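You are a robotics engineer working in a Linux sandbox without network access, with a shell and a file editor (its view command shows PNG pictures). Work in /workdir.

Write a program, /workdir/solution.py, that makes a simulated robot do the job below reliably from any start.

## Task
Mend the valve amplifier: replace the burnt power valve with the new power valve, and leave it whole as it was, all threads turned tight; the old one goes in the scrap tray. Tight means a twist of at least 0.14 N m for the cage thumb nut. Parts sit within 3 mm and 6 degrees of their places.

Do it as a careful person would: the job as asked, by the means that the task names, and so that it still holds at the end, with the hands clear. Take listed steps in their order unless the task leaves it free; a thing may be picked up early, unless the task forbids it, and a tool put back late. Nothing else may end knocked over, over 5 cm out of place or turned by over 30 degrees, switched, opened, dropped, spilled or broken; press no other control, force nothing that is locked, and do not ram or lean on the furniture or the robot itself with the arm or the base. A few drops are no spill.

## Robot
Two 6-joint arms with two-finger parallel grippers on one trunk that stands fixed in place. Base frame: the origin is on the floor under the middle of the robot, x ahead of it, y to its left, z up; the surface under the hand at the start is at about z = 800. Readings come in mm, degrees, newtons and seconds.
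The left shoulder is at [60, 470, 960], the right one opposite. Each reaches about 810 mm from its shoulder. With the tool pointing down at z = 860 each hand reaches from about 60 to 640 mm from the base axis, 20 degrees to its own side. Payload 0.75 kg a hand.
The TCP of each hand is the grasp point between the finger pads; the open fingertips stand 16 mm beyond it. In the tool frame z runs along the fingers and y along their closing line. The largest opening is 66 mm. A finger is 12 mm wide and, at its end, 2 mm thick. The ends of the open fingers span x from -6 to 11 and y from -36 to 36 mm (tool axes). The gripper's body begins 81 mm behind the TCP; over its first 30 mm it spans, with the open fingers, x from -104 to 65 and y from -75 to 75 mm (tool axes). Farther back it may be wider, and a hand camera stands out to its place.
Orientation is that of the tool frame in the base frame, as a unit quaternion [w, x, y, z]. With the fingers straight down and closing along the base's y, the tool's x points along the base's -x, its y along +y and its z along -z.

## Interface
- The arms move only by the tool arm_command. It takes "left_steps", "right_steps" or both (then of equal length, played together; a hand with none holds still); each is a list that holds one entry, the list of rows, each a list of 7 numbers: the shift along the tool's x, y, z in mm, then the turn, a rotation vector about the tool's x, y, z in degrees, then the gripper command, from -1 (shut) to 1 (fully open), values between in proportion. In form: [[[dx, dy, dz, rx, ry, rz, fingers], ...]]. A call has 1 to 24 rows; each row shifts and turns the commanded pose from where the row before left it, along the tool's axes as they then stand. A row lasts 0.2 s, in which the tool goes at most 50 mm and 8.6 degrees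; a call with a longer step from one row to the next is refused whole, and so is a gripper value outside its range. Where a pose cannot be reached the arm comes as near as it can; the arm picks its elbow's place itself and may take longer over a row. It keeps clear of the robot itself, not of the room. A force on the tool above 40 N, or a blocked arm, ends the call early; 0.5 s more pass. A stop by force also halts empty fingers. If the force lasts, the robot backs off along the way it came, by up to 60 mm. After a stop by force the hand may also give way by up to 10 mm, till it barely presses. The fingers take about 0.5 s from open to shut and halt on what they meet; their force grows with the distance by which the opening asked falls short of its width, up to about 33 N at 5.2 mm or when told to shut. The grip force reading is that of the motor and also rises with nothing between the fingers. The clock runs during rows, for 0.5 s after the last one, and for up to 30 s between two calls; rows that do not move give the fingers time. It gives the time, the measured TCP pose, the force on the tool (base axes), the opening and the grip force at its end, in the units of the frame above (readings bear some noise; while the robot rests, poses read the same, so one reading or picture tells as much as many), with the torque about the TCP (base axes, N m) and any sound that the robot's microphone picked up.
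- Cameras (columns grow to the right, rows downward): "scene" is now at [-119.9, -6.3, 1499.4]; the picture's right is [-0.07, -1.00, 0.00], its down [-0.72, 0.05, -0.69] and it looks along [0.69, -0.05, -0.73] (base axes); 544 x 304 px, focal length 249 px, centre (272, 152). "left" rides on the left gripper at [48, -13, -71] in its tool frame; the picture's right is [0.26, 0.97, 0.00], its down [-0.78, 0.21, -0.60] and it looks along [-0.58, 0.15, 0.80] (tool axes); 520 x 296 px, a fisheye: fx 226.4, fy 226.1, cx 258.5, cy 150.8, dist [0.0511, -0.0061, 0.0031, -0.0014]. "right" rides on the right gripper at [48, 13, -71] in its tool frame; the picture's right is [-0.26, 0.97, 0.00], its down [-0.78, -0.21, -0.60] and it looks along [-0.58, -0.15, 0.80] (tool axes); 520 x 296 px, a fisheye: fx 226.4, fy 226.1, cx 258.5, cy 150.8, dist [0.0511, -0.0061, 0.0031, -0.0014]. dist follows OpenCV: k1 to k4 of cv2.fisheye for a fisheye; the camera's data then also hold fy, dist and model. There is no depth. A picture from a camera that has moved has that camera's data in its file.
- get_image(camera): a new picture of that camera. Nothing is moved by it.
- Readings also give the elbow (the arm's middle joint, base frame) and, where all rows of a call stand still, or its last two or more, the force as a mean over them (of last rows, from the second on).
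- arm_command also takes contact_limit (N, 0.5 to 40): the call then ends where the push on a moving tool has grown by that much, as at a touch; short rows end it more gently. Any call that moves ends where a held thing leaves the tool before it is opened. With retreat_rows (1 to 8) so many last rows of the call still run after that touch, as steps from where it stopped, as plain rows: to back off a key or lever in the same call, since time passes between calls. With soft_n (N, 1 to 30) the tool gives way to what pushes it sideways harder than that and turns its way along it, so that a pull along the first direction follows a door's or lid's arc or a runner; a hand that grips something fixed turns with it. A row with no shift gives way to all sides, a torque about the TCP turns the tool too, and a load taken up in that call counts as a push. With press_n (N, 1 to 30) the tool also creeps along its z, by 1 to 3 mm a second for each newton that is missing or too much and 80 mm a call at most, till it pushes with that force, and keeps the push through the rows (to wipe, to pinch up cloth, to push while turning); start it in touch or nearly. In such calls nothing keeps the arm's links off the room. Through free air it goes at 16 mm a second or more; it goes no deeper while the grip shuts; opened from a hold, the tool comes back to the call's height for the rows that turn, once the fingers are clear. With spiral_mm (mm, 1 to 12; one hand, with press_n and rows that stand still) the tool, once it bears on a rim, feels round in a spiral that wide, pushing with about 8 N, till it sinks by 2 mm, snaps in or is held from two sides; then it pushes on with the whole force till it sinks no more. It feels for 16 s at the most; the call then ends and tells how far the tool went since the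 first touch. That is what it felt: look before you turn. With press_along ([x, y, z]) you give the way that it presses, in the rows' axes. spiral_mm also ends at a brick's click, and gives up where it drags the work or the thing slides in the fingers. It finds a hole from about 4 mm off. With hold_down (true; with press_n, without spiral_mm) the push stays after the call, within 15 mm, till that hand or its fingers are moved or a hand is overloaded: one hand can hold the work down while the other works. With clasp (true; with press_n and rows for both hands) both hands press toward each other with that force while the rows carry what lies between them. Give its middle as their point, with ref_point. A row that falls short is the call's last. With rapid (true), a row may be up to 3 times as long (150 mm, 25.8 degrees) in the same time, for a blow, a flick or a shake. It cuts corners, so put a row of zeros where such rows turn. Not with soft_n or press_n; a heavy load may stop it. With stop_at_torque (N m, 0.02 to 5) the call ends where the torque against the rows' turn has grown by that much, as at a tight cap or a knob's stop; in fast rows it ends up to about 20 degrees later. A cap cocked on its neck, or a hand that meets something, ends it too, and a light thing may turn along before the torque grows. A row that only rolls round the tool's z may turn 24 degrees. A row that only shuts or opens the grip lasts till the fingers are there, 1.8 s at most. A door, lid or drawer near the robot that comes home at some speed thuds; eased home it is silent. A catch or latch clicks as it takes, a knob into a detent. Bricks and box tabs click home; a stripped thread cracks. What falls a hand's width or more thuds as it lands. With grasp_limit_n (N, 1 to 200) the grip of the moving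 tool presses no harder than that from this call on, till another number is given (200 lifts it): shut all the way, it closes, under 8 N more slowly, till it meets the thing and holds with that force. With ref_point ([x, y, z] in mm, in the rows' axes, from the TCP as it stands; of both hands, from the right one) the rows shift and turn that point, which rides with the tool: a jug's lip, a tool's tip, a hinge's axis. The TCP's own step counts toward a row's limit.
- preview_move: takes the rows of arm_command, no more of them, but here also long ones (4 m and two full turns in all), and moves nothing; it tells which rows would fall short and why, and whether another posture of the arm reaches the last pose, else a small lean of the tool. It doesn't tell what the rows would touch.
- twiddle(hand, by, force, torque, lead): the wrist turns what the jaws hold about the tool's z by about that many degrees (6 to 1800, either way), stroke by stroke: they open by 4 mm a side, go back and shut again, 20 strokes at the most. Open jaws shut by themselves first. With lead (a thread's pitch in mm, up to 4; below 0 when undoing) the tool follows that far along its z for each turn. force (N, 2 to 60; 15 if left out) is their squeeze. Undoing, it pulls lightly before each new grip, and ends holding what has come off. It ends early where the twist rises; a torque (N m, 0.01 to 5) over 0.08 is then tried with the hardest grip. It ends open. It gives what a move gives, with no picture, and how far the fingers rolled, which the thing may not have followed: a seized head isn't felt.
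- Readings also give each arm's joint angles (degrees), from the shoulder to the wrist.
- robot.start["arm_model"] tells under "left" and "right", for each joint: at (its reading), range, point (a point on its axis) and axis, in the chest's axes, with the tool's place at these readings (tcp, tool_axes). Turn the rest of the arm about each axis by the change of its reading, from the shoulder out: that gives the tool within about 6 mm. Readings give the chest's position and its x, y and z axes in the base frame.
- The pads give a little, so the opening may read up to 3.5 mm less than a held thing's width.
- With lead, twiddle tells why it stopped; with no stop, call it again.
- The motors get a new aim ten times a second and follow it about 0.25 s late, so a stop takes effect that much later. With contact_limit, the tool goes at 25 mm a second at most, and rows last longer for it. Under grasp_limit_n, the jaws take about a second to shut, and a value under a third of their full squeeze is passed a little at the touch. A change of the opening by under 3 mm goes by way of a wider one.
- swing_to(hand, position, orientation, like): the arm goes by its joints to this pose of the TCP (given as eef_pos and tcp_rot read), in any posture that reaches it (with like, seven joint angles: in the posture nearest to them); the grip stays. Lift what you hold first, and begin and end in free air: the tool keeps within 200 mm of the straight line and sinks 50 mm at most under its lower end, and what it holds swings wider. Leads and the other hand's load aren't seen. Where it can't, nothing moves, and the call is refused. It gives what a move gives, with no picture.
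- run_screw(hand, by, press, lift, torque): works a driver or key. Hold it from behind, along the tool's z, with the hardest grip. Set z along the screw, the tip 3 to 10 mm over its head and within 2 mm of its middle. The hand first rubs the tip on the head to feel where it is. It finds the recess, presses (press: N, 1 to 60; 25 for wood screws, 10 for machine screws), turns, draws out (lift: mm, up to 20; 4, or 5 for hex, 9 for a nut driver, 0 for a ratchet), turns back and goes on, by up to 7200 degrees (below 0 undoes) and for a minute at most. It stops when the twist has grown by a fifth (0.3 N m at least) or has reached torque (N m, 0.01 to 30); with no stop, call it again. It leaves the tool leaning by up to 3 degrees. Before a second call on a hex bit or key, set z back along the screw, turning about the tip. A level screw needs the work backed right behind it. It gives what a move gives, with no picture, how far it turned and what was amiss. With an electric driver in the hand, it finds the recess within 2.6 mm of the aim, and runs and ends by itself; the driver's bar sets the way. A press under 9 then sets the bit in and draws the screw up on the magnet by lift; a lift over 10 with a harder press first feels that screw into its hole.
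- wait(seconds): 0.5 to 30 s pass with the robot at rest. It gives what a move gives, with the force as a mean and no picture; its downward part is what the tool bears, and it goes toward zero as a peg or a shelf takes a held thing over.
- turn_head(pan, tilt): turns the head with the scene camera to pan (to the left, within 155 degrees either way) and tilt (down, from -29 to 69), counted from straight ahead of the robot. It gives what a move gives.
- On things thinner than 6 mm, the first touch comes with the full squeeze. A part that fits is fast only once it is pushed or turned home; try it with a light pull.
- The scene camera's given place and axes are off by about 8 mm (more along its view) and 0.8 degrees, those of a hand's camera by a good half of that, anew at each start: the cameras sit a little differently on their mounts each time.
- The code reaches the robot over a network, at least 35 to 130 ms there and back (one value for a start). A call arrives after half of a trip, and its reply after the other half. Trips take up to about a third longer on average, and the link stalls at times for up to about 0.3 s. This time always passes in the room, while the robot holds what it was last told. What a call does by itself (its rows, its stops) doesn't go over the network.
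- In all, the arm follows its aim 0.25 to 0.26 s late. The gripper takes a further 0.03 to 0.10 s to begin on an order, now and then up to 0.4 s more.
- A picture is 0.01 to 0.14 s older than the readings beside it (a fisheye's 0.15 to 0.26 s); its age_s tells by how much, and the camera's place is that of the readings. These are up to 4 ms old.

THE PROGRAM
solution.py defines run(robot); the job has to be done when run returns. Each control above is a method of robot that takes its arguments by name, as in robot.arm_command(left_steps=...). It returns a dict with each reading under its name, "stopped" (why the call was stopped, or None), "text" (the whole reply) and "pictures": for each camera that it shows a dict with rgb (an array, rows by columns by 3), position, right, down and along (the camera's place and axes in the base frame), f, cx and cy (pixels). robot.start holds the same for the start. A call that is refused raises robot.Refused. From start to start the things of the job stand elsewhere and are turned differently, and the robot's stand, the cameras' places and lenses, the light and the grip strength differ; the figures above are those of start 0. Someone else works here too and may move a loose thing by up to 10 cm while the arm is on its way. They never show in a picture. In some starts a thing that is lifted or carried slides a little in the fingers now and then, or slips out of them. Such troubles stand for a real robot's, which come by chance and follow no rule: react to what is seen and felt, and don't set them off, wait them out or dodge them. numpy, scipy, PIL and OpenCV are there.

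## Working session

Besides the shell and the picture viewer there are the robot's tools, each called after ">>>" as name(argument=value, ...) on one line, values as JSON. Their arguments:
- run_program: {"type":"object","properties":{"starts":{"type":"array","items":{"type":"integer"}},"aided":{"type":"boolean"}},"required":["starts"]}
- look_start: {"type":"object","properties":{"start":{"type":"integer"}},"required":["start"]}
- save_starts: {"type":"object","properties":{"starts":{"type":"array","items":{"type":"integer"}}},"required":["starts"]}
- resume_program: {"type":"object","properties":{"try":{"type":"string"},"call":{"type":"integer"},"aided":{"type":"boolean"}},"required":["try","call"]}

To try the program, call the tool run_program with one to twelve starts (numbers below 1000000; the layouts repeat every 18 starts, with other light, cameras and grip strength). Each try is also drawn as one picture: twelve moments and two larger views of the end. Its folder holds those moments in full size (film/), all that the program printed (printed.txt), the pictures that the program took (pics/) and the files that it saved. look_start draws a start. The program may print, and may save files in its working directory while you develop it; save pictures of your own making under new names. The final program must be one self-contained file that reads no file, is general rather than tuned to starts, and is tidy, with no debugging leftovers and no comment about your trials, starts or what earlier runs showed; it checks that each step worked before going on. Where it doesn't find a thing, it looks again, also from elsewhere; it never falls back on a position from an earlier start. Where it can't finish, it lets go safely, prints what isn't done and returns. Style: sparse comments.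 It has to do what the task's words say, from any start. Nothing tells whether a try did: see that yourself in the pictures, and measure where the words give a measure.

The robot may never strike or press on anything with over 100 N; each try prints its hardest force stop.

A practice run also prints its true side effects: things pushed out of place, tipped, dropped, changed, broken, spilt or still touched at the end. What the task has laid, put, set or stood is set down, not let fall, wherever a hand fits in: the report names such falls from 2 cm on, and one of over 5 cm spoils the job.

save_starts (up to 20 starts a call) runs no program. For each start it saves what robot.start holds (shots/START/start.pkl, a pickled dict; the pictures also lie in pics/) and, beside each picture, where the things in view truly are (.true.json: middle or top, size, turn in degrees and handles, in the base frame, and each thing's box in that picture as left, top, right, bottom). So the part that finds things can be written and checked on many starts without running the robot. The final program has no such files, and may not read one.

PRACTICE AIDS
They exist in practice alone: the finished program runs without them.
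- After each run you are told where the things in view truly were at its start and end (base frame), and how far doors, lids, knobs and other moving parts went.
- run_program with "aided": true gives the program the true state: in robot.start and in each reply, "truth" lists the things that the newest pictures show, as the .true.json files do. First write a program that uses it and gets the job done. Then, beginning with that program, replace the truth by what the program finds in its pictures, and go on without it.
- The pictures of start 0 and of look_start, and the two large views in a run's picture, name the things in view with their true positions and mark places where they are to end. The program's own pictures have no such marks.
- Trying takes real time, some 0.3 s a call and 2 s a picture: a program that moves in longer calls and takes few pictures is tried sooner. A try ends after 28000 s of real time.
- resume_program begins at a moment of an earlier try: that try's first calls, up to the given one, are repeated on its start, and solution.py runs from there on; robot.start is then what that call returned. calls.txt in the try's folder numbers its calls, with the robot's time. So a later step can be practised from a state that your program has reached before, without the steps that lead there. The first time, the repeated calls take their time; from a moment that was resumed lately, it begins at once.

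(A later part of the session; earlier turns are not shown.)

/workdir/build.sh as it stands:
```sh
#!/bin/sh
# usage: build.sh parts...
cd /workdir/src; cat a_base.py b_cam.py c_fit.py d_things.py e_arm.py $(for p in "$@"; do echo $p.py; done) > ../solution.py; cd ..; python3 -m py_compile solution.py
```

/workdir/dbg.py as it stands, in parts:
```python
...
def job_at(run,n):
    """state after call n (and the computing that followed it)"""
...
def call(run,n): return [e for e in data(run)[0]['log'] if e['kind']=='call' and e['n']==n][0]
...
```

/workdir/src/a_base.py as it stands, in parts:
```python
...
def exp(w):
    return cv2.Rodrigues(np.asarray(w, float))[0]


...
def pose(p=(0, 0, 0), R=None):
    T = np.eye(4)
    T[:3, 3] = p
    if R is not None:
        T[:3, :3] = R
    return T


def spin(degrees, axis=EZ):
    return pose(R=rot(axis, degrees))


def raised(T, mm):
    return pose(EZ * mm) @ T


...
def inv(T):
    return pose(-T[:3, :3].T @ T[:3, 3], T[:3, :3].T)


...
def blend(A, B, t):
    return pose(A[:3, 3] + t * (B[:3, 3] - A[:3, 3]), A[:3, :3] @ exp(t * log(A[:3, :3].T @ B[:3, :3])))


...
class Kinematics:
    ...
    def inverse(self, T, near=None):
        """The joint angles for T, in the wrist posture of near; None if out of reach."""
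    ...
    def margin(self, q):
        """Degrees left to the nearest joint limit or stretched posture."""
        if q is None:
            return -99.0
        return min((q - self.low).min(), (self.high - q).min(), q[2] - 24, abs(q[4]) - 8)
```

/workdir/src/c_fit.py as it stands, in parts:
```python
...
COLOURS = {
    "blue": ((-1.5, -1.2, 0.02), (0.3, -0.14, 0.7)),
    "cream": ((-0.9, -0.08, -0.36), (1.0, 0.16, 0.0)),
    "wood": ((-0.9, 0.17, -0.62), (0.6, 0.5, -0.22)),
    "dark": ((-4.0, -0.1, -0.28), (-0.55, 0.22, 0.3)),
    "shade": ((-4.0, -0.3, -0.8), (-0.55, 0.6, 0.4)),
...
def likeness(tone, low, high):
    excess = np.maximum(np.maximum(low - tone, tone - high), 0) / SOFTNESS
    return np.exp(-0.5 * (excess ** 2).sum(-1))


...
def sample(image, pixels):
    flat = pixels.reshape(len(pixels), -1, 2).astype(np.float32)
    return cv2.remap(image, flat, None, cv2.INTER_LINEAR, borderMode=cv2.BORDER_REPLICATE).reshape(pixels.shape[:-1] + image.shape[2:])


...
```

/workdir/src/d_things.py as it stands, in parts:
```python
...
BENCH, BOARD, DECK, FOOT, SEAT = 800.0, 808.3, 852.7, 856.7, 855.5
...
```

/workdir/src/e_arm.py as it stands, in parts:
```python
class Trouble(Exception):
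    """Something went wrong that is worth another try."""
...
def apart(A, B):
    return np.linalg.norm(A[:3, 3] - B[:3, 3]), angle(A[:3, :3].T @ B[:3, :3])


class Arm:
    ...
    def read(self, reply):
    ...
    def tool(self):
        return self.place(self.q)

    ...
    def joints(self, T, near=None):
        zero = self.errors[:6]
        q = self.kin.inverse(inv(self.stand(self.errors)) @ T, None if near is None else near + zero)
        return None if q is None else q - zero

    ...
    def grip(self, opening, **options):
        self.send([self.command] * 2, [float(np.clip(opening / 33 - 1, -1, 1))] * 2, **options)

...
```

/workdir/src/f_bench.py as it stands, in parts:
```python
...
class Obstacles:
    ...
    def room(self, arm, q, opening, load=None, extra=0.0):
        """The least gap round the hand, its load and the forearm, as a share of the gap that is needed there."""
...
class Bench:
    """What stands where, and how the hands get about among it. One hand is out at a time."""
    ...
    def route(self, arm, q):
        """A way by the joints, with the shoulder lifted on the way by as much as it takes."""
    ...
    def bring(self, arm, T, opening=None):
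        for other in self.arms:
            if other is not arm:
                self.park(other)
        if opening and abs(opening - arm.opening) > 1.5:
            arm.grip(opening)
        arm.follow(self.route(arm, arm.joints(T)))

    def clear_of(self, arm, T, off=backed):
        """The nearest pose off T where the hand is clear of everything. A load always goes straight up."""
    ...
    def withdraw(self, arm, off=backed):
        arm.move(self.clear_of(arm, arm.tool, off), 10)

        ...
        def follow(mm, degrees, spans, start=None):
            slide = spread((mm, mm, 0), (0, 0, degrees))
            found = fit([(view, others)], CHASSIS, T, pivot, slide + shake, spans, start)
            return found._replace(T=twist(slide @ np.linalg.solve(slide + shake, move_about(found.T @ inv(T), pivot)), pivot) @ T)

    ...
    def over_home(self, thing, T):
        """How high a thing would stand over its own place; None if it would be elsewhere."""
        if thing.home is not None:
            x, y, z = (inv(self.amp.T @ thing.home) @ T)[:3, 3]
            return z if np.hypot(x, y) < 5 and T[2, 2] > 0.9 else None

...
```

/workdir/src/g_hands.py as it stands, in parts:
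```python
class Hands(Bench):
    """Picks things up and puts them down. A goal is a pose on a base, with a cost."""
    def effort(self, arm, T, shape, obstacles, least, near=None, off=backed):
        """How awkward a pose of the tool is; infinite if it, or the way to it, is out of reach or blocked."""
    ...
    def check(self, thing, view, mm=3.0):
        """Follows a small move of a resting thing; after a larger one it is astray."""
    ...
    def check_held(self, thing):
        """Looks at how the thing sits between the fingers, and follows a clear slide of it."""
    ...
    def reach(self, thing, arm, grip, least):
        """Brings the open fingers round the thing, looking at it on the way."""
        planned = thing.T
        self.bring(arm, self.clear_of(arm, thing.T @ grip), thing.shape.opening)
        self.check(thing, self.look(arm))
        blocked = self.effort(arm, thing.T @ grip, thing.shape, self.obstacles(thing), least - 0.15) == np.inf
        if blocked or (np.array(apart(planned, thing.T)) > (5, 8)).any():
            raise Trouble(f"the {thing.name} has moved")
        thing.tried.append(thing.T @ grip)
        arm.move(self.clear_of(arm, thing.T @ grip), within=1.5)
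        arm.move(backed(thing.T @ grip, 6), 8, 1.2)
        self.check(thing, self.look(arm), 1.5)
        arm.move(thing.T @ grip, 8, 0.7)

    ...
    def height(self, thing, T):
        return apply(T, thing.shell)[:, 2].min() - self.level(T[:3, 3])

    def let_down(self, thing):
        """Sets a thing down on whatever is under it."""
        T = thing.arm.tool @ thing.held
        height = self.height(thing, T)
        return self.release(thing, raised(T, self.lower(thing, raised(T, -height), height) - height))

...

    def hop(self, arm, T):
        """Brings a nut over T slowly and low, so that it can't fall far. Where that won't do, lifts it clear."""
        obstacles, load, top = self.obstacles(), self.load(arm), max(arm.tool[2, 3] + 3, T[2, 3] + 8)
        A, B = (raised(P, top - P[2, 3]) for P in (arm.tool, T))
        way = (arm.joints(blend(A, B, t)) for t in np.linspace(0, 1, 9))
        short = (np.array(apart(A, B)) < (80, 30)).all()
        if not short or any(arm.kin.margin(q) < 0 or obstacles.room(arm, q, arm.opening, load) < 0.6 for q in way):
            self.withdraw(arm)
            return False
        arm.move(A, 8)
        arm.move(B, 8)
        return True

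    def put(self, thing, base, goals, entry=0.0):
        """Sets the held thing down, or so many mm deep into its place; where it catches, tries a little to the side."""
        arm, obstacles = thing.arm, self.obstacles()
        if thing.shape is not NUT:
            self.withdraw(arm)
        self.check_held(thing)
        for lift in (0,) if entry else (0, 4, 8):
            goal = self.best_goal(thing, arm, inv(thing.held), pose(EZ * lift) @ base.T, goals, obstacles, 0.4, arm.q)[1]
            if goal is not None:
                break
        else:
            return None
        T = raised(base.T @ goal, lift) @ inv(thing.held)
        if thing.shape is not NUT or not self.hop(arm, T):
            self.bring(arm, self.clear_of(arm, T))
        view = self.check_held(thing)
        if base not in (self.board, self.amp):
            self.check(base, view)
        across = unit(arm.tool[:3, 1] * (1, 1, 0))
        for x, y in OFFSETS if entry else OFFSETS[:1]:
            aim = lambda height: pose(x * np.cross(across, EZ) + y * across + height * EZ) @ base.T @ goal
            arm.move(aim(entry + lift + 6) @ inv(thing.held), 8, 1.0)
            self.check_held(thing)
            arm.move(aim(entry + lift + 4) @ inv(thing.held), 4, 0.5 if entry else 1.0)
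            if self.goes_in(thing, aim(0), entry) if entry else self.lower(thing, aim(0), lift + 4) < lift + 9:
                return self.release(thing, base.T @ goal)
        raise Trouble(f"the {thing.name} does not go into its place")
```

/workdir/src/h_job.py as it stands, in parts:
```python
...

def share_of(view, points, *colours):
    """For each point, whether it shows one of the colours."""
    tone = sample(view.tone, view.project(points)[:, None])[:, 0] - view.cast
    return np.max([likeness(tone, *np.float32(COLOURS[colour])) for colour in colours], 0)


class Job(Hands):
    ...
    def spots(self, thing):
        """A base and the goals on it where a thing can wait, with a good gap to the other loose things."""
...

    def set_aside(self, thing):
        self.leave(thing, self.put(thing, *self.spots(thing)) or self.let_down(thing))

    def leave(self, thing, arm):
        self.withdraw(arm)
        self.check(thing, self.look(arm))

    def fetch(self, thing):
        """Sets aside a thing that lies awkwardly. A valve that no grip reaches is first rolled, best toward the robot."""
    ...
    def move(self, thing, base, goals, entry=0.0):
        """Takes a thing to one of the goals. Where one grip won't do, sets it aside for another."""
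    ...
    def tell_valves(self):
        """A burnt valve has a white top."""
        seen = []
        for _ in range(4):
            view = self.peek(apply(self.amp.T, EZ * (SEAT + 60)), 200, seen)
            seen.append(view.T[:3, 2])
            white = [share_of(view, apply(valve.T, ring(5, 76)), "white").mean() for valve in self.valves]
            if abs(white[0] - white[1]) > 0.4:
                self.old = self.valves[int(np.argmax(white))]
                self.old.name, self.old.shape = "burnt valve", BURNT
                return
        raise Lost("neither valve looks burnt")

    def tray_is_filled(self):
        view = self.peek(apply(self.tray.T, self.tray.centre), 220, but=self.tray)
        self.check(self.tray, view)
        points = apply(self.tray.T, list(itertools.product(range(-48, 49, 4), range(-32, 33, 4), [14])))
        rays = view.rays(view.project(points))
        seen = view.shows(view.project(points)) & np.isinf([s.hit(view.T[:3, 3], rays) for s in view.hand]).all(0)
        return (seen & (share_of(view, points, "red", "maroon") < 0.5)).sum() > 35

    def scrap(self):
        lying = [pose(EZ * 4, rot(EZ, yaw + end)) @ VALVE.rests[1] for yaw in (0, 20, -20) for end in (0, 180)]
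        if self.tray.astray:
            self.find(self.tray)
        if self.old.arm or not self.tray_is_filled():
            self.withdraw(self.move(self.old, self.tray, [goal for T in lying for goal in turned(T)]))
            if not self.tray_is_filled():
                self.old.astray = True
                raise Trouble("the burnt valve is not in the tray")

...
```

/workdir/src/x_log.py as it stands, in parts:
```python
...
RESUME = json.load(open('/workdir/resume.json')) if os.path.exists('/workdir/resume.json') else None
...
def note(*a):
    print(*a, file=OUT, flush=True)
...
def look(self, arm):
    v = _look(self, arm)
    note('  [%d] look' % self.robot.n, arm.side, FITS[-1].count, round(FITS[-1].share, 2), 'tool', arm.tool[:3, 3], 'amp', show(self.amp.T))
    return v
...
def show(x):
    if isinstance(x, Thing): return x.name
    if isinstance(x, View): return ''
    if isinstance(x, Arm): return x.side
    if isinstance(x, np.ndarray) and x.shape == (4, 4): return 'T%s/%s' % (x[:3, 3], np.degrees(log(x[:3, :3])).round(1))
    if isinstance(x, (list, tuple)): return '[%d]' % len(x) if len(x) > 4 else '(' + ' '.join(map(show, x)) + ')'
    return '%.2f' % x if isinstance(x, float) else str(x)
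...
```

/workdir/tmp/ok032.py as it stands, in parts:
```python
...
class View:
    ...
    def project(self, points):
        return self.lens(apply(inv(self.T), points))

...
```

```bash
cd /workdir; python3 - <<'E'
def sub(p,*pairs):
    s=open(p).read()
    for a,b in pairs:
        assert a in s,(p,a)
        s=s.replace(a,b)
    open(p,'w').write(s)
p='src/g_hands.py'; s=open(p).read()
a=s.index("    def hop(self"); b=s.index("    def put(self")
s=s[:a]+'''    def hop(self, arm, T):
        """Brings a nut over T low and in short steps, so that it can't fall far. Where that won't do, lifts it clear."""
        obstacles, load, top = self.obstacles(), self.load(arm), max(arm.tool[2, 3] + 6, T[2, 3] + 11)
        A, B = (raised(P, top - P[2, 3]) for P in (arm.tool, T))
        mm, degrees = apart(A, B)
        way = [blend(A, B, t) for t in np.linspace(0, 1, int(mm / 7) + 2)]
        free = (arm.kin.margin(q) > 0 and obstacles.room(arm, q, arm.opening, load) > 0.6 for q in map(arm.joints, way))
        if mm > 80 or degrees > 30 or not all(free):
            self.withdraw(arm)
            return False
        for P in way:
            arm.move(P, 8, 1.5)
        return True

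'''+s[b:]
open(p,'w').write(s)
sub('src/g_hands.py',('''        planned = thing.T
        self.bring(arm, self.clear_of(arm, thing.T @ grip), thing.shape.opening)
        self.check(thing, self.look(arm))
        blocked = self.effort(arm, thing.T @ grip, thing.shape, self.obstacles(thing), least - 0.15) == np.inf
        if blocked or (np.array(apart(planned, thing.T)) > (5, 8)).any():
            raise Trouble(f"the {thing.name} has moved")
''','''        for _ in range(4):
            planned = thing.T
            self.bring(arm, self.clear_of(arm, thing.T @ grip), thing.shape.opening)
            self.check(thing, self.look(arm))
            if self.effort(arm, thing.T @ grip, thing.shape, self.obstacles(thing), least - 0.15) == np.inf:
                raise Trouble(f"the {thing.name} has moved")
            if (np.array(apart(planned, thing.T)) < (5, 8)).all():
                break
'''))
sub('src/h_job.py',('''        return (seen & (share_of(view, points, "red", "maroon") < 0.5)).sum() > 35
''','''        return (seen & (share_of(view, points, "smoke") > 0.5)).sum() > 30
'''),
('''        if self.old.arm or not self.tray_is_filled():
''','''        if self.old.arm or not (self.tray_is_filled() and self.old.astray):
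'''),
('''def share_of(view, points, *colours):
    """For each point, whether it shows one of the colours."""
    tone = sample(view.tone, view.project(points)[:, None])[:, 0] - view.cast
    return np.max([likeness(tone, *np.float32(COLOURS[colour])) for colour in colours], 0)
''','''def coloured(view, points, colour):
    """For each point, how much it shows the colour."""
    return likeness(sample(view.tone, view.project(points)[:, None])[:, 0] - view.cast, *np.float32(COLOURS[colour]))
'''),("share_of(","coloured("))
E
grep -n "def scrap" -A12 src/h_job.py
```

```text
224:    def scrap(self):
225-        lying = [pose(EZ * 4, rot(EZ, yaw + end)) @ VALVE.rests[1] for yaw in (0, 20, -20) for end in (0, 180)]
226-        if self.tray.astray:
227-            self.find(self.tray)
228-        if self.old.arm or not (self.tray_is_filled() and self.old.astray):
229-            self.withdraw(self.move(self.old, self.tray, [goal for T in lying for goal in turned(T)]))
230-            if not self.tray_is_filled():
231-                self.old.astray = True
232-                raise Trouble("the burnt valve is not in the tray")
233-
234-    def fit_valve(self):
235-        self.new.home = self.old.home
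236-        self.leave(self.new, self.move(self.new, self.amp, turned(self.new.home), 11))
```

```bash
cd /workdir; python3 - <<'E'
def sub(p,*pairs):
    s=open(p).read()
    for a,b in pairs:
        assert a in s,(p,a)
        s=s.replace(a,b)
    open(p,'w').write(s)
sub('src/h_job.py',('''        if self.old.arm or not (self.tray_is_filled() and self.old.astray):
''','''        if self.old.arm or not self.tray_is_filled() or self.over_home(self.old, self.old.T) is not None:
'''),
('''    def set_aside(self, thing):
        self.leave(thing, self.put(thing, *self.spots(thing)) or self.let_down(thing))
''','''    def set_aside(self, thing):
        """Puts a held thing in a free spot; if need be just as it is held."""
        base, goals = self.spots(thing)
        held = pose(R=(inv(base.T) @ thing.arm.tool @ thing.held)[:3, :3])
        as_held = [(pose(T[:3, 3]) @ held, cost) for T, cost in goals]
        as_held = [(raised(T, -self.height(thing, base.T @ T)), cost) for T, cost in as_held]
        self.leave(thing, self.put(thing, base, goals) or self.put(thing, base, as_held) or self.let_down(thing))
'''))
E
cat > src/x_fault.py <<'E'


FAULT = list(RESUME[3:]) if RESUME else []
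_bring = Bench.bring
def bring(self, arm, T, opening=None):
    held = [t for t in self.things if t.arm is arm]
    for f in FAULT:
        if f[0] == 'drop' and held and f[1] in held[0].name:
            FAULT.remove(f)
            path = self.route(arm, arm.joints(T)); k = max(1, int(len(path) * f[2]))
            arm.follow(path[:k], free=False); note('DROP at', show(arm.tool @ held[0].held))
            arm.grip(66); arm.grip(0)
            return arm.follow(path[k:]) if k < len(path) else None
        if f[0] == 'shift' and (f[5] == 'any' or held):
            FAULT.remove(f)
            t = [t for t in self.things if f[1] in t.name][0]
            t.T = pose((f[2], f[3], 0)) @ t.T @ spin(f[4]); t.scenes = []; note('SHIFT', t.name)
            raise Trouble('injected')
    return _bring(self, arm, T, opening)
Bench.bring = bring
_hop = Hands.hop
def hop(self, arm, T):
    for f in FAULT:
        if f[0] == 'hopdrop':
            FAULT.remove(f)
            t = [t for t in self.things if t.arm is arm][0]
            P = self.amp.T @ pose((f[1], f[2], f[3] - FOOT)) @ t.home @ inv(t.held)
            arm.move(raised(arm.tool, 12), 8, 1.5); arm.move(raised(P, 10), 8, 1.5); arm.move(P, 8, 0.7); note('DROP at', show(inv(self.amp.T) @ arm.tool @ t.held))
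            arm.grip(40); raise Trouble('injected')
    return _hop(self, arm, T)
Hands.hop = hop
E
./build.sh f_bench g_hands h_job x_log x_fault; echo '["049_start1122", 400, 11]' > resume.json
```

```text
(no output)
```

>>> resume_program(try="049_start1122", call=400)

```text
start 1122: the program ran to its end; ended at 1224 s after 149 calls; force stops 0; side effects: none; picture: runs/050_start1122/film.png
truly, at the start (base frame, mm): valve cage middle [355.0, 80.0, 900.0], turned -90.0 degrees; power valve middle [355.0, 107.0, 895.0], turned -90.0 degrees; power valve middle [490.0, -17.0, 839.0], turned 122.0 degrees; cage thumb nut middle [355.0, 168.0, 864.0], turned -90.0 degrees; cage thumb nut middle [355.0, -8.0, 864.0], turned -90.0 degrees; burnt power valve middle [355.0, 53.0, 895.0], turned -90.0 degrees; scrap tray top [320.0, -120.0, 813.0], turned -90.0 degrees; scrap tray middle [320.0, -120.0, 821.0], turned -90.0 degrees; valve amplifier middle [375.0, 80.0, 854.0], turned -90.0 degrees; amplifier service board middle [360.0, 80.0, 812.0], turned -90.0 degrees; guitar bridge middle [530.0, -25.0, 806.0], turned -90.0 degrees; pick punch lever middle [553.0, -250.0, 880.0], turned to -0.0 degrees (shut 0.0, open 10.0); plastic card middle [540.0, -140.0, 801.0], turned -89.0 degrees; pickup bobbin middle [525.0, 90.0, 807.0], turned -87.0 degrees; brass slide middle [600.0, -25.0, 825.0], turned -90.0 degrees; cell tester middle [550.0, 230.0, 814.0], turned -90.0 degrees
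truly, at the end (base frame, mm): valve cage middle [353.0, 79.0, 900.0], turned -90.0 degrees; power valve middle [353.0, 106.0, 895.0], turned -90.0 degrees; power valve middle [353.0, 52.0, 895.0], turned 144.0 degrees; cage thumb nut middle [389.0, 166.0, 860.0], turned -46.0 degrees; cage thumb nut middle [352.0, -9.0, 864.0], turned -96.0 degrees; burnt power valve middle [319.0, -119.0, 827.0], turned -179.0 degrees; scrap tray top [321.0, -120.0, 813.0], turned -90.0 degrees; amplifier leaflet middle [347.0, 577.0, 933.0], turned -89.0 degrees; scrap tray middle [321.0, -120.0, 821.0], turned -90.0 degrees; pick punch lever middle [553.0, -250.0, 880.0], turned to -0.0 degrees (shut 0.0, open 10.0); valve amplifier middle [373.0, 79.0, 854.0], turned -90.0 degrees; jack plug middle [518.0, 390.0, 807.0], turned -90.0 degrees; jack plug middle [518.0, 350.0, 807.0], turned -90.0 degrees
truly, parts that move: pick punch lever turns from 0 (shut) to 10 (open) degrees: -0 at the start, -0 to -0 on the way, -0 at the end; cell tester test button slides from 0 (shut) to 3 (open) mm: -0 at the start, -0 to -0 on the way, -0 at the end
```

```bash
cd /workdir; export OMP_NUM_THREADS=1; cat > t_hop.py <<'E'
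from dbg import *
import re,glob
np.set_printoptions(precision=1,suppress=True,linewidth=200)
for d in sorted(glob.glob('runs/'+sys.argv[1]+'*')):
    r=d[5:]; txt=open(d+'/notes.txt').read()
    for a,n,res in re.findall(r'\[(\d+)\] check_held.*\n.*\[(\d+)\] hop\(\w+\) -> (\w+)',txt):
        o=[];F=[]
        for k in range(int(a)+1,int(n)+1):
            j=job_at(r,k); t=[t for t in j.things if t.arm][0]; arm=t.arm
            o.append((inv(j.amp.T)@arm.tool@t.held)[:3,3]); F.append(np.linalg.norm(arm.force))
        o=np.array(o); near=np.abs(o[:,0])<14
        print(r,a,n,res,'calls',len(o),'zmin near',o[near,2].min().round(1) if near.any() else None,'z',o[:,2].min().round(1),o[:,2].max().round(1),'|y|',np.abs(o[:,1]).min().round(1),'F',max(F).round(1))
        if len(sys.argv)>2: print(o.T)
E
python3 t_hop.py 050 v;  grep -v ' look ' runs/050_start1122/notes.txt | sed 's/  */ /g' | cut -c1-150 | tail -12
```

```text
050_start1122 414 422 True calls 8 zmin near 871.8 z 861.2 874.2 |y| 87.1 F 6.7
[[ 36.4  29.5  30.3  23.8  17.2  12.    6.6  -0. ]
 [-87.8 -90.3 -87.4 -87.9 -87.9 -87.1 -87.5 -87.7]
 [870.5 861.2 869.9 871.2 871.  872.8 874.2 871.8]]
 [458] centre_on(thumb nut right 2.16) -> 2.54 T=T[ -1.4 -89.2 859.24]/[-0. -0. 90.4]
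 [469] centre_on(thumb nut right 1.64) -> 1.46 T=T[ -1.52 -89.39 858.16]/[-0. -0. 90.4]
 [479] tighten(right) -> False
 [488] centre_on(thumb nut right 0.56) -> 0.26 T=T[ -2.35 -89.47 856.96]/[-0. -0. 90.2]
 [498] tighten(right) -> False
 [504] centre_on(thumb nut right 0) -> 0.45 T=T[ -2.87 -89.49 857.15]/[-0. -0. 90.1]
 [532] tighten(right) -> False
 [536] centre_on(thumb nut right 0.15) -> 0.18 T=T[ -3.23 -89.51 856.88]/[-0. -0. 90.]
 [542] tighten(right) -> True
 [544] centre_on(thumb nut right 0) -> 0.65 T=T[ -3.18 -89.55 857.35]/[-0. -0. 89.9]
 [547] recover() -> None
calls 549 cpu 4.289064972 clock 1224.2
```

```bash
cd /workdir; export OMP_NUM_THREADS=1; python3 - <<'E'
from dbg import *
np.set_printoptions(precision=2,suppress=True,linewidth=200)
r='050_start1122'
for n in range(408,424):
    e=call(r,n); a=job_at(r,n-1).arms[1]; b=job_at(r,n).arms[1]
    rows=e['kw'].get('right_steps')
    if not rows: continue
    T=a.command; q=a.q; o=[]
    for w in rows[0]:
        T=T@pose(w[:3],exp(np.radians(w[3:6]))); q=a.kin.inverse(T,q); o.append(q)
    o=np.array(o)
    print(n,'q2',a.q[1].round(2),'cmd',o[:,1],'->',b.q[1].round(2),'sag',a.sag[1].round(2),'| q3',a.q[2].round(2),o[:,2],'->',b.q[2].round(2),'sag',a.sag[2].round(2),'F',b.force)
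E
```

```text
408 q2 49.58 cmd [48.63 48.63 48.63 48.85] -> 49.59 sag 0.71 | q3 46.0 [44.55 44.55 44.55 45.05] -> 46.0 sag 0.77 F [-0.7  1.   1.2]
409 q2 49.59 cmd [48.55 48.55 48.55 48.85] -> 49.61 sag 0.71 | q3 46.0 [44.45 44.45 44.45 44.98] -> 45.72 sag 0.85 F [-2.1 -3.8 -0.4]
411 q2 49.61 cmd [49.39 49.68 49.73 49.73 49.73 49.03] -> 49.74 sag 0.72 | q3 45.72 [45.7  46.06 46.32 46.32 46.32 45.81] -> 46.67 sag 0.8 F [-1.6 -1.8  0.2]
412 q2 49.74 cmd [49.03 49.03] -> 49.76 sag 0.71 | q3 46.67 [45.81 45.81] -> 46.6 sag 0.84 F [-0.7 -1.3 -0.2]
413 q2 49.76 cmd [48.64 48.26 48.16 48.07 48.01 47.98 47.98] -> 49.67 sag 0.71 | q3 46.6 [45.12 44.86 44.47 44.07 43.78 43.66 43.66] -> 45.08 sag 0.84 F [-2.1 -2.7 -2.5]
415 q2 49.67 cmd [48.41 48.13 48.05 48.02 48.02 48.02 48.71] -> 49.66 sag 0.71 | q3 45.08 [43.5  42.97 42.42 42.18 42.18 42.18 42.7 ] -> 43.39 sag 0.84 F [-2.7 -2.4 -0.3]
416 q2 49.66 cmd [47.57 46.97 46.53 46.53 46.53 47.3 ] -> 49.18 sag 0.86 | q3 43.39 [43.92 44.93 45.67 45.67 45.67 45.18] -> 46.1 sag 0.75 F [-1.1 -1.8 -2.1]
417 q2 49.18 cmd [45.58 45.58 45.58 46.69] -> 48.49 sag 1.47 | q3 46.1 [44.55 44.55 44.55 45.07] -> 45.71 sag 0.85 F [4.2 5.2 0.8]
418 q2 48.49 cmd [45.24 44.64 44.2  44.2  44.2  45.38] -> 47.16 sag 1.6 | q3 45.71 [46.19 47.16 47.87 47.87 47.87 47.37] -> 47.98 sag 0.76 F [-0.7  0.5 -1.2]
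419 q2 47.16 cmd [43.82 43.31 42.93 42.93 42.93 44.17] -> 46.1 sag 1.71 | q3 47.98 [48.46 49.34 49.99 49.99 49.99 49.52] -> 50.0 sag 0.67 F [-0.6 -1.8 -1.4]
420 q2 46.1 cmd [42.56 42.06 41.69 41.69 41.69 43.  ] -> 44.67 sag 1.84 | q3 50.0 [50.53 51.38 52.01 52.01 52.01 51.57] -> 52.29 sag 0.56 F [4.1 5.  0.3]
421 q2 44.67 cmd [41.43 41.1  40.86 40.86 40.86 42.11] -> 43.57 sag 1.74 | q3 52.29 [52.61 53.27 53.76 53.76 53.76 53.3 ] -> 54.08 sag 0.66 F [ 0.6  0.7 -1.5]
422 q2 43.57 cmd [40.64 40.37 40.18 40.18 40.18 41.34] -> 42.89 sag 1.57 | q3 54.08 [54.33 54.97 55.44 55.44 55.44 54.95] -> 55.8 sag 0.74 F [2.8 5.4 0.4]
```

```bash
cd /workdir; echo '["049_start1122", 400, 11, ["hopdrop", 5, 0, 872]]' > resume.json
```

```text
(no output)
```

>>> resume_program(try="049_start1122", call=400)

```text
start 1122: the program ran to its end; ended at 5689 s after 3074 calls; force stops 0; side effects: none; picture: runs/051_start1122/film.png
truly, at the start (base frame, mm): valve cage middle [355.0, 80.0, 900.0], turned -90.0 degrees; power valve middle [355.0, 107.0, 895.0], turned -90.0 degrees; power valve middle [490.0, -17.0, 839.0], turned 122.0 degrees; cage thumb nut middle [355.0, 168.0, 864.0], turned -90.0 degrees; cage thumb nut middle [355.0, -8.0, 864.0], turned -90.0 degrees; burnt power valve middle [355.0, 53.0, 895.0], turned -90.0 degrees; scrap tray top [320.0, -120.0, 813.0], turned -90.0 degrees; scrap tray middle [320.0, -120.0, 821.0], turned -90.0 degrees; valve amplifier middle [375.0, 80.0, 854.0], turned -90.0 degrees; amplifier service board middle [360.0, 80.0, 812.0], turned -90.0 degrees; guitar bridge middle [530.0, -25.0, 806.0], turned -90.0 degrees; pick punch lever middle [553.0, -250.0, 880.0], turned to -0.0 degrees (shut 0.0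, open 10.0); plastic card middle [540.0, -140.0, 801.0], turned -89.0 degrees; pickup bobbin middle [525.0, 90.0, 807.0], turned -87.0 degrees; brass slide middle [600.0, -25.0, 825.0], turned -90.0 degrees; cell tester middle [550.0, 230.0, 814.0], turned -90.0 degrees
truly, at the end (base frame, mm): valve cage middle [351.0, 80.0, 900.0], turned -91.0 degrees; power valve middle [352.0, 107.0, 895.0], turned -91.0 degrees; power valve middle [351.0, 53.0, 895.0], turned 143.0 degrees; cage thumb nut middle [389.0, 167.0, 860.0], turned -47.0 degrees; cage thumb nut middle [351.0, -8.0, 864.0], turned -169.0 degrees; burnt power valve middle [319.0, -118.0, 827.0], turned -179.0 degrees; scrap tray top [320.0, -119.0, 813.0], turned -90.0 degrees; amplifier leaflet middle [347.0, 577.0, 933.0], turned -89.0 degrees; scrap tray middle [320.0, -119.0, 821.0], turned -90.0 degrees; valve amplifier middle [372.0, 80.0, 854.0], turned -91.0 degrees; pick punch lever middle [553.0, -250.0, 880.0], turned to -0.0 degrees (shut 0.0, open 10.0); jack plug middle [518.0, 390.0, 807.0], turned -90.0 degrees; jack plug middle [518.0, 350.0, 807.0], turned -90.0 degrees
truly, parts that move: pick punch lever turns from 0 (shut) to 10 (open) degrees: -0 at the start, -0 to -0 on the way, -0 at the end; cell tester test button slides from 0 (shut) to 3 (open) mm: -0 at the start, -0 to -0 on the way, -0 at the end
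Trying again, as injected.
Trying again, as the thumb nut does not get tight.
Trying again, as the thumb nut does not get tight.
Trying again, as the thumb nut does not get tight.
Trying again, as the thumb nut does not get tight.
Trying again, as the thumb nut does not get tight.
Trying again, as the thumb nut does not get tight.
Trying again, as the thumb nut does not get tight.
Trying again, as the thumb nut does not get tight.
Giving up, as the thumb nut does not get tight. Not done: screw a thumb nut on tight; draw the hands clear.
```

```bash
cd /workdir; grep -v ' look ' runs/051_start1122/notes.txt | sed 's/  */ /g' | cut -c1-170 | head -40; echo '["049_start1122", 400, 11, ["hopdrop", 12, 0, 872]]' > resume.json
```

```text
== [400] t=0 step 10 screw a thumb nut on tight
 [400] plan(thumb nut amplifier) -> (right T[ 0. 0. 21.6]/[ 0. 180. 0.] T[ 35.81 -88.42 852.7 ]/[ 0. 0. 90.5] 1.00) T=T[ 35.81 -88.42 852.7 ]/[ 0. 0. 90.5]
 [405] check(thumb nut ) -> None T=T[ 35.87 -88.84 852.7 ]/[ 0. 0. 90.4] fit 27 0.93 slid 0.9 [0.02 0. ] m 0.79
 [411] check(thumb nut 1.50) -> None T=T[ 35.93 -88.42 852.71]/[ 0. 0. 90.5] fit 35 0.92 slid 0.95 [0.5 0. ] m 0.77
 [416] close(thumb nut right) -> None held=T[-0.38 -0. 21.5 ]/[ 0.1 -179.9 -0.1] F [-1.3 -1.7 -0.8] o 20.4
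 [418] check_held(thumb nut) -> held=T[-0.28 -0.02 21.57]/[ 0.1 -179.9 -0.1] F [-0.6 -1.1 -2. ] o 20.4 fit 29 0.85 slid 0.88 [0.95 0.4 ]
DROP at T[ 4.87 -87.87 873.5 ]/[ 0. -0.1 90. ]
 [425] put !! Trouble('injected')
 [427] recover() -> None
== [427] t=961 step 10 screw a thumb nut on tight
 [434] confirm(thumb nut) -> True T=T[ 33.79 -94.8 852.69]/[-0. 0. 0.]
 [434] find(thumb nut) -> None T=T[ 33.79 -94.8 852.69]/[-0. 0. 0.]
 [434] plan(thumb nut amplifier) -> (right T[ 0. 0. 21.6]/[ 0. 180. 0.] T[ 33.79 -94.8 852.69]/[ 0. 0. 90.] 1.00) T=T[ 33.79 -94.8 852.69]/[-0. 0. 0.]
 [437] check(thumb nut ) -> None T=T[ 34.52 -93.56 852.69]/[ 0. 0. 90.] fit 29 0.85 slid 0.88 [0.17 0. ] m 0.65
 [442] check(thumb nut 1.50) -> None T=T[ 34.49 -93.5 852.68]/[ 0. 0. 90.] fit 33 0.82 slid 0.82 [0.53 0. ] m 0.48
 [449] close(thumb nut right) -> None held=T[-0.05 0. 21.05]/[ -0.1 -179.9 -0. ] F [-1.4 -2.5 0.6] o 20.4
 [451] check_held(thumb nut) -> held=T[-0.97 -0.1 23.64]/[ 0.1 179.8 0. ] F [-1.1 -0.4 -2.4] o 20.4 fit 19 0.56 slid 0.82 [2.71 0.24]
 [462] hop(right) -> True
 [463] check_held(thumb nut) -> held=T[-0.97 -0.13 23.67]/[ 0.1 179.8 0. ] F [-0.9 -1.6 -1.9] o 20.4 fit 27 0.82 slid 0.82 [0.6 0.28]
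 [469] check_held(thumb nut) -> held=T[-0.97 -0.14 23.68]/[ 0.1 179.8 0. ] F [-1.2 -0.6 -1.6] o 20.4 fit 27 0.82 slid 0.82 [0.56 0.07]
 [476] lower(thumb nut 4) -> -2.48 held=T[-0.97 -0.14 23.68]/[ 0.1 179.8 0. ] F [ -6.5 -10.3 1.1] o 20.4
 [477] put(thumb nut amplifier 0.00) -> right T=T[ -0.97 -89.58 861.1 ]/[ 0. 0. 90.5]
 [488] centre_on(thumb nut right 4.40) -> -2.26 T=T[ -0.86 -89.72 854.44]/[ 0. -0. 90.5]
 [498] tighten(right) -> False
 [502] centre_on(thumb nut right 0) -> -3.03 T=T[ -0.68 -89.39 853.67]/[ 0. 0. 90.5]
 [512] tighten(right) -> False
 [518] centre_on(thumb nut right 0) -> -2.69 T=T[ -0.82 -89.16 854.01]/[ 0. 0. 90.5]
 [528] tighten(right) -> False
 [533] centre_on(thumb nut right 0) -> -3.20 T=T[ -1.06 -89.2 853.5 ]/[-0. -0. 90.5]
 [543] tighten(right) -> False
 [547] centre_on(thumb nut right 0) -> -3.38 T=T[ -1.04 -89.15 853.32]/[-0. -0. 90.5]
 [557] tighten(right) -> False
 [561] centre_on(thumb nut right 0) -> -3.39 T=T[ -1.36 -89.14 853.31]/[-0. -0. 90.5]
 [571] tighten(right) -> False
 [579] centre_on(thumb nut right 0) -> -2.63 T=T[ -1.29 -88.82 854.07]/[-0. -0. 90.5]
 [589] tighten(right) -> False
 [593] centre_on(thumb nut right 0) -> -3.31 T=T[ -1.27 -89.03 853.39]/[-0. -0. 90.5]
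 [603] tighten(right) -> False
 [609] centre_on(thumb nut right 0) -> -3.26 T=T[ -0.93 -89.14 853.44]/[ 0. -0. 90.5]
 [619] tighten(right) -> False
```

>>> resume_program(try="049_start1122", call=400)

```text
start 1122: the program ran to its end; ended at 1256 s after 176 calls; force stops 0; side effects: none; picture: runs/052_start1122/film.png
truly, at the start (base frame, mm): valve cage middle [355.0, 80.0, 900.0], turned -90.0 degrees; power valve middle [355.0, 107.0, 895.0], turned -90.0 degrees; power valve middle [490.0, -17.0, 839.0], turned 122.0 degrees; cage thumb nut middle [355.0, 168.0, 864.0], turned -90.0 degrees; cage thumb nut middle [355.0, -8.0, 864.0], turned -90.0 degrees; burnt power valve middle [355.0, 53.0, 895.0], turned -90.0 degrees; scrap tray top [320.0, -120.0, 813.0], turned -90.0 degrees; scrap tray middle [320.0, -120.0, 821.0], turned -90.0 degrees; valve amplifier middle [375.0, 80.0, 854.0], turned -90.0 degrees; amplifier service board middle [360.0, 80.0, 812.0], turned -90.0 degrees; guitar bridge middle [530.0, -25.0, 806.0], turned -90.0 degrees; pick punch lever middle [553.0, -250.0, 880.0], turned to -0.0 degrees (shut 0.0, open 10.0); plastic card middle [540.0, -140.0, 801.0], turned -89.0 degrees; pickup bobbin middle [525.0, 90.0, 807.0], turned -87.0 degrees; brass slide middle [600.0, -25.0, 825.0], turned -90.0 degrees; cell tester middle [550.0, 230.0, 814.0], turned -90.0 degrees
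truly, at the end (base frame, mm): valve cage middle [354.0, 80.0, 900.0], turned -90.0 degrees; power valve middle [353.0, 106.0, 895.0], turned -90.0 degrees; power valve middle [354.0, 52.0, 895.0], turned 145.0 degrees; cage thumb nut middle [389.0, 167.0, 860.0], turned -45.0 degrees; cage thumb nut middle [386.0, -9.0, 864.0], turned -90.0 degrees; burnt power valve middle [319.0, -119.0, 827.0], turned -179.0 degrees; scrap tray top [320.0, -120.0, 813.0], turned -90.0 degrees; amplifier leaflet middle [347.0, 577.0, 933.0], turned -89.0 degrees; scrap tray middle [320.0, -120.0, 821.0], turned -90.0 degrees; pick punch lever middle [553.0, -250.0, 880.0], turned to -0.0 degrees (shut 0.0, open 10.0); valve amplifier middle [374.0, 79.0, 854.0], turned -90.0 degrees; jack plug middle [518.0, 390.0, 807.0], turned -90.0 degrees; jack plug middle [518.0, 350.0, 807.0], turned -90.0 degrees
truly, parts that move: pick punch lever turns from 0 (shut) to 10 (open) degrees: -0 at the start, -0 to -0 on the way, -0 at the end; cell tester test button slides from 0 (shut) to 3 (open) mm: -0 at the start, -0 to -0 on the way, -0 at the end
Trying again, as injected.
Trying again, as the fingers did not get a proper hold of the thumb nut.
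Trying again, as the thumb nut is not where it was.
Trying again, as the thumb nut is not where it was.
Trying again, as the thumb nut is not where it was.
Trying again, as the thumb nut is not where it was.
Trying again, as the thumb nut is not where it was.
Trying again, as the thumb nut is not where it was.
Trying again, as the fingers did not get a proper hold of the thumb nut.
Giving up, as the thumb nut is not where it was. Not done: screw a thumb nut on tight; draw the hands clear.
```

```bash
cd /workdir; grep -v ' look ' runs/052_start1122/notes.txt | sed 's/  */ /g' | cut -c1-170 | head -40
```

```text
== [400] t=0 step 10 screw a thumb nut on tight
 [400] plan(thumb nut amplifier) -> (right T[ 0. 0. 21.6]/[ 0. 180. 0.] T[ 35.81 -88.42 852.7 ]/[ 0. 0. 90.5] 1.00) T=T[ 35.81 -88.42 852.7 ]/[ 0. 0. 90.5]
 [405] check(thumb nut ) -> None T=T[ 35.62 -88.42 852.7 ]/[ 0. 0. 90.4] fit 26 0.9 slid 0.93 [0.05 0. ] m 0.79
 [410] check(thumb nut 1.50) -> None T=T[ 35.68 -88.78 852.7 ]/[ 0. 0. 90.5] fit 39 1.0 slid 1.0 [0.16 0. ] m 0.79
 [418] close(thumb nut right) -> None held=T[-0.22 0. 19.67]/[ -0.2 -179.9 -0. ] F [-0.5 -1. 0.2] o 20.4
 [420] check_held(thumb nut) -> held=T[-0.26 -0.03 19.63]/[ -0.2 -179.9 -0. ] F [-1.1 -1.4 -1.3] o 20.4 fit 29 0.81 slid 0.81 [0.57 0.38]
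DROP at T[ 11.81 -87.66 871.2 ]/[ 0.1 -0. 90. ]
 [432] put !! Trouble('injected')
 [434] recover() -> None
== [434] t=970 step 10 screw a thumb nut on tight
 [441] confirm(thumb nut) -> True T=T[ 23.51 -89.08 852.7 ]/[-0. 0. 0.]
 [441] find(thumb nut) -> None T=T[ 23.51 -89.08 852.7 ]/[-0. 0. 0.]
 [441] plan(thumb nut amplifier) -> (right T[ 0. 0. 21.6]/[ 0. 180. 0.] T[ 23.51 -89.08 852.7 ]/[-0. 0. 90.] 1.00) T=T[ 23.51 -89.08 852.7 ]/[-0. 0. 0.]
 [444] check(thumb nut ) -> None T=T[ 26.34 -90.37 852.7 ]/[ 0. 0. 90.] fit 6 0.19 slid 0.35 [2.7 0. ] m 0.45
 [448] check(thumb nut 1.50) -> None T=T[ 26.49 -90.17 852.7 ]/[ 0. 0. 90.1] fit 14 0.37 slid 0.42 [0.73 0. ] m 0.45
 [454] close !! Trouble('the fingers did not get a proper hold of the thumb nut')
 [456] recover() -> None
== [456] t=1006 step 10 screw a thumb nut on tight
 [456] plan(thumb nut amplifier) -> (right T[ 0. 0. 21.6]/[ 0. 180. 0.] T[ 26.49 -90.17 852.7 ]/[ 0. 0. 120.1] 1.00) T=T[ 26.49 -90.17 852.7 ]/[ 0. 0. 90.1]
 [458] check(thumb nut ) -> None T=T[ 30.04 -88.91 852.7 ]/[ 0. 0. 120.1] fit 5 0.19 slid 0.42 [3.53 0. ] m 0.43
 [461] check !! Trouble('the thumb nut is not where it was') m 0.38 [np.float64(0.29), np.float64(0.32)]
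 [463] recover() -> None
== [463] t=1018 step 10 screw a thumb nut on tight
 [470] confirm(thumb nut) -> True T=T[ 30.34 -89.2 852.7 ]/[ 0. -0. 0.]
 [470] find(thumb nut) -> None T=T[ 30.34 -89.2 852.7 ]/[ 0. -0. 0.]
 [470] plan(thumb nut amplifier) -> (right T[ 0. 0. 21.6]/[ 0. 180. 0.] T[ 30.34 -89.2 852.7 ]/[ 0. 0. -90.] 1.00) T=T[ 30.34 -89.2 852.7 ]/[ 0. -0. 0.]
 [474] check !! Trouble('the thumb nut is not where it was') m 0.32 [np.float64(0.3), np.float64(0.4)]
 [476] recover() -> None
== [476] t=1044 step 10 screw a thumb nut on tight
 [487] confirm(thumb nut) -> True T=T[ 29.99 -88.67 852.7 ]/[-0. -0. 0.]
 [487] find(thumb nut) -> None T=T[ 29.99 -88.67 852.7 ]/[-0. -0. 0.]
 [487] plan(thumb nut amplifier) -> (right T[ 0. 0. 21.6]/[ 0. 180. 0.] T[ 29.99 -88.67 852.7 ]/[ -0. -0. -90.] 1.00) T=T[ 29.99 -88.67 852.7 ]/[-0. -0. 0.]
 [491] check !! Trouble('the thumb nut is not where it was') m 0.32 [np.float64(0.35), np.float64(0.33)]
 [493] recover() -> None
== [493] t=1084 step 10 screw a thumb nut on tight
 [504] confirm(thumb nut) -> True T=T[ 29.55 -88.88 852.7 ]/[-0. -0. -0.]
 [504] find(thumb nut) -> None T=T[ 29.55 -88.88 852.7 ]/[-0. -0. -0.]
 [504] plan(thumb nut amplifier) -> (right T[ 0. 0. 21.6]/[ 0. 180. 0.] T[ 29.55 -88.88 852.7 ]/[ -0. 0. 120.] 1.00) T=T[ 29.55 -88.88 852.7 ]/[-0. -0. -0.]
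 [507] check(thumb nut ) -> None T=T[ 30.48 -89.69 852.7 ]/[ 0. 0. 120.] fit 6 0.22 slid 0.41 [1.32 0. ] m 0.42
 [510] check !! Trouble('the thumb nut is not where it was') m 0.4 [np.float64(0.26), np.float64(0.32)]
```

```bash
cd /workdir; ls; cat resume.json; wc -l src/*; cat build.sh
```

```text
__pycache__
ampfit.py
ampfit2.py
amptest.py
boardtest.py
build.sh
bundle.py
bundle0.py
bundle2.py
bundle3.py
bundle4.py
cagefit.py
dbg.py
dettest.py
dev.py
fingerfit.py
fingerfit2.py
kin.py
lag.py
lag2.py
mont.py
motion.py
old
pics
plantest.py
replay.py
resume.json
runs
shapefit.py
shapefit2.py
shots
solution.py
src
start0
t.py
t_12.py
t_12b.py
t_12c.py
t_12d.py
t_12e.py
t_12f.py
t_12g.py
t_cage.py
t_cage2.py
t_cage3.py
t_cage4.py
t_cast.py
t_check.py
t_fill.py
t_fill2.py
t_force.py
t_hand.py
t_hand2.py
t_hop.py
t_leaf.py
t_leaf2.py
t_mc.py
t_mc2.py
t_mosaic.py
t_path.py
t_plate.py
t_punch.py
t_punch2.py
t_punch3.py
t_slides.py
t_tray.py
tmp
tr2.py
tr3.py
trueread.py
up.py
["049_start1122", 400, 11, ["hopdrop", 12, 0, 872]]
   130 src/a_base.py
    52 src/b_cam.py
   277 src/c_fit.py
   171 src/d_things.py
   172 src/e_arm.py
   257 src/f_bench.py
   222 src/g_hands.py
   286 src/h_job.py
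    40 src/x_arm0.py
    20 src/x_common.py
    26 src/x_exp1.py
    12 src/x_exp10.py
    26 src/x_exp11.py
    33 src/x_exp12.py
    19 src/x_exp13.py
    24 src/x_exp14.py
     6 src/x_exp15.py
    15 src/x_exp16.py
    53 src/x_exp2.py
    29 src/x_exp3.py
    36 src/x_exp4.py
    26 src/x_exp5.py
    45 src/x_exp6.py
    43 src/x_exp7.py
    29 src/x_exp8.py
    12 src/x_exp9.py
    31 src/x_fault.py
   123 src/x_log.py
    30 src/x_old_things.py
    13 src/x_peck.py
    15 src/x_read.py
    27 src/x_survey.py
    24 src/x_survey2.py
     6 src/x_trace.py
  2330 total
#!/bin/sh
# usage: build.sh parts...
cd /workdir/src; cat a_base.py b_cam.py c_fit.py d_things.py e_arm.py $(for p in "$@"; do echo $p.py; done) > ../solution.py; cd ..; python3 -m py_compile solution.py
```

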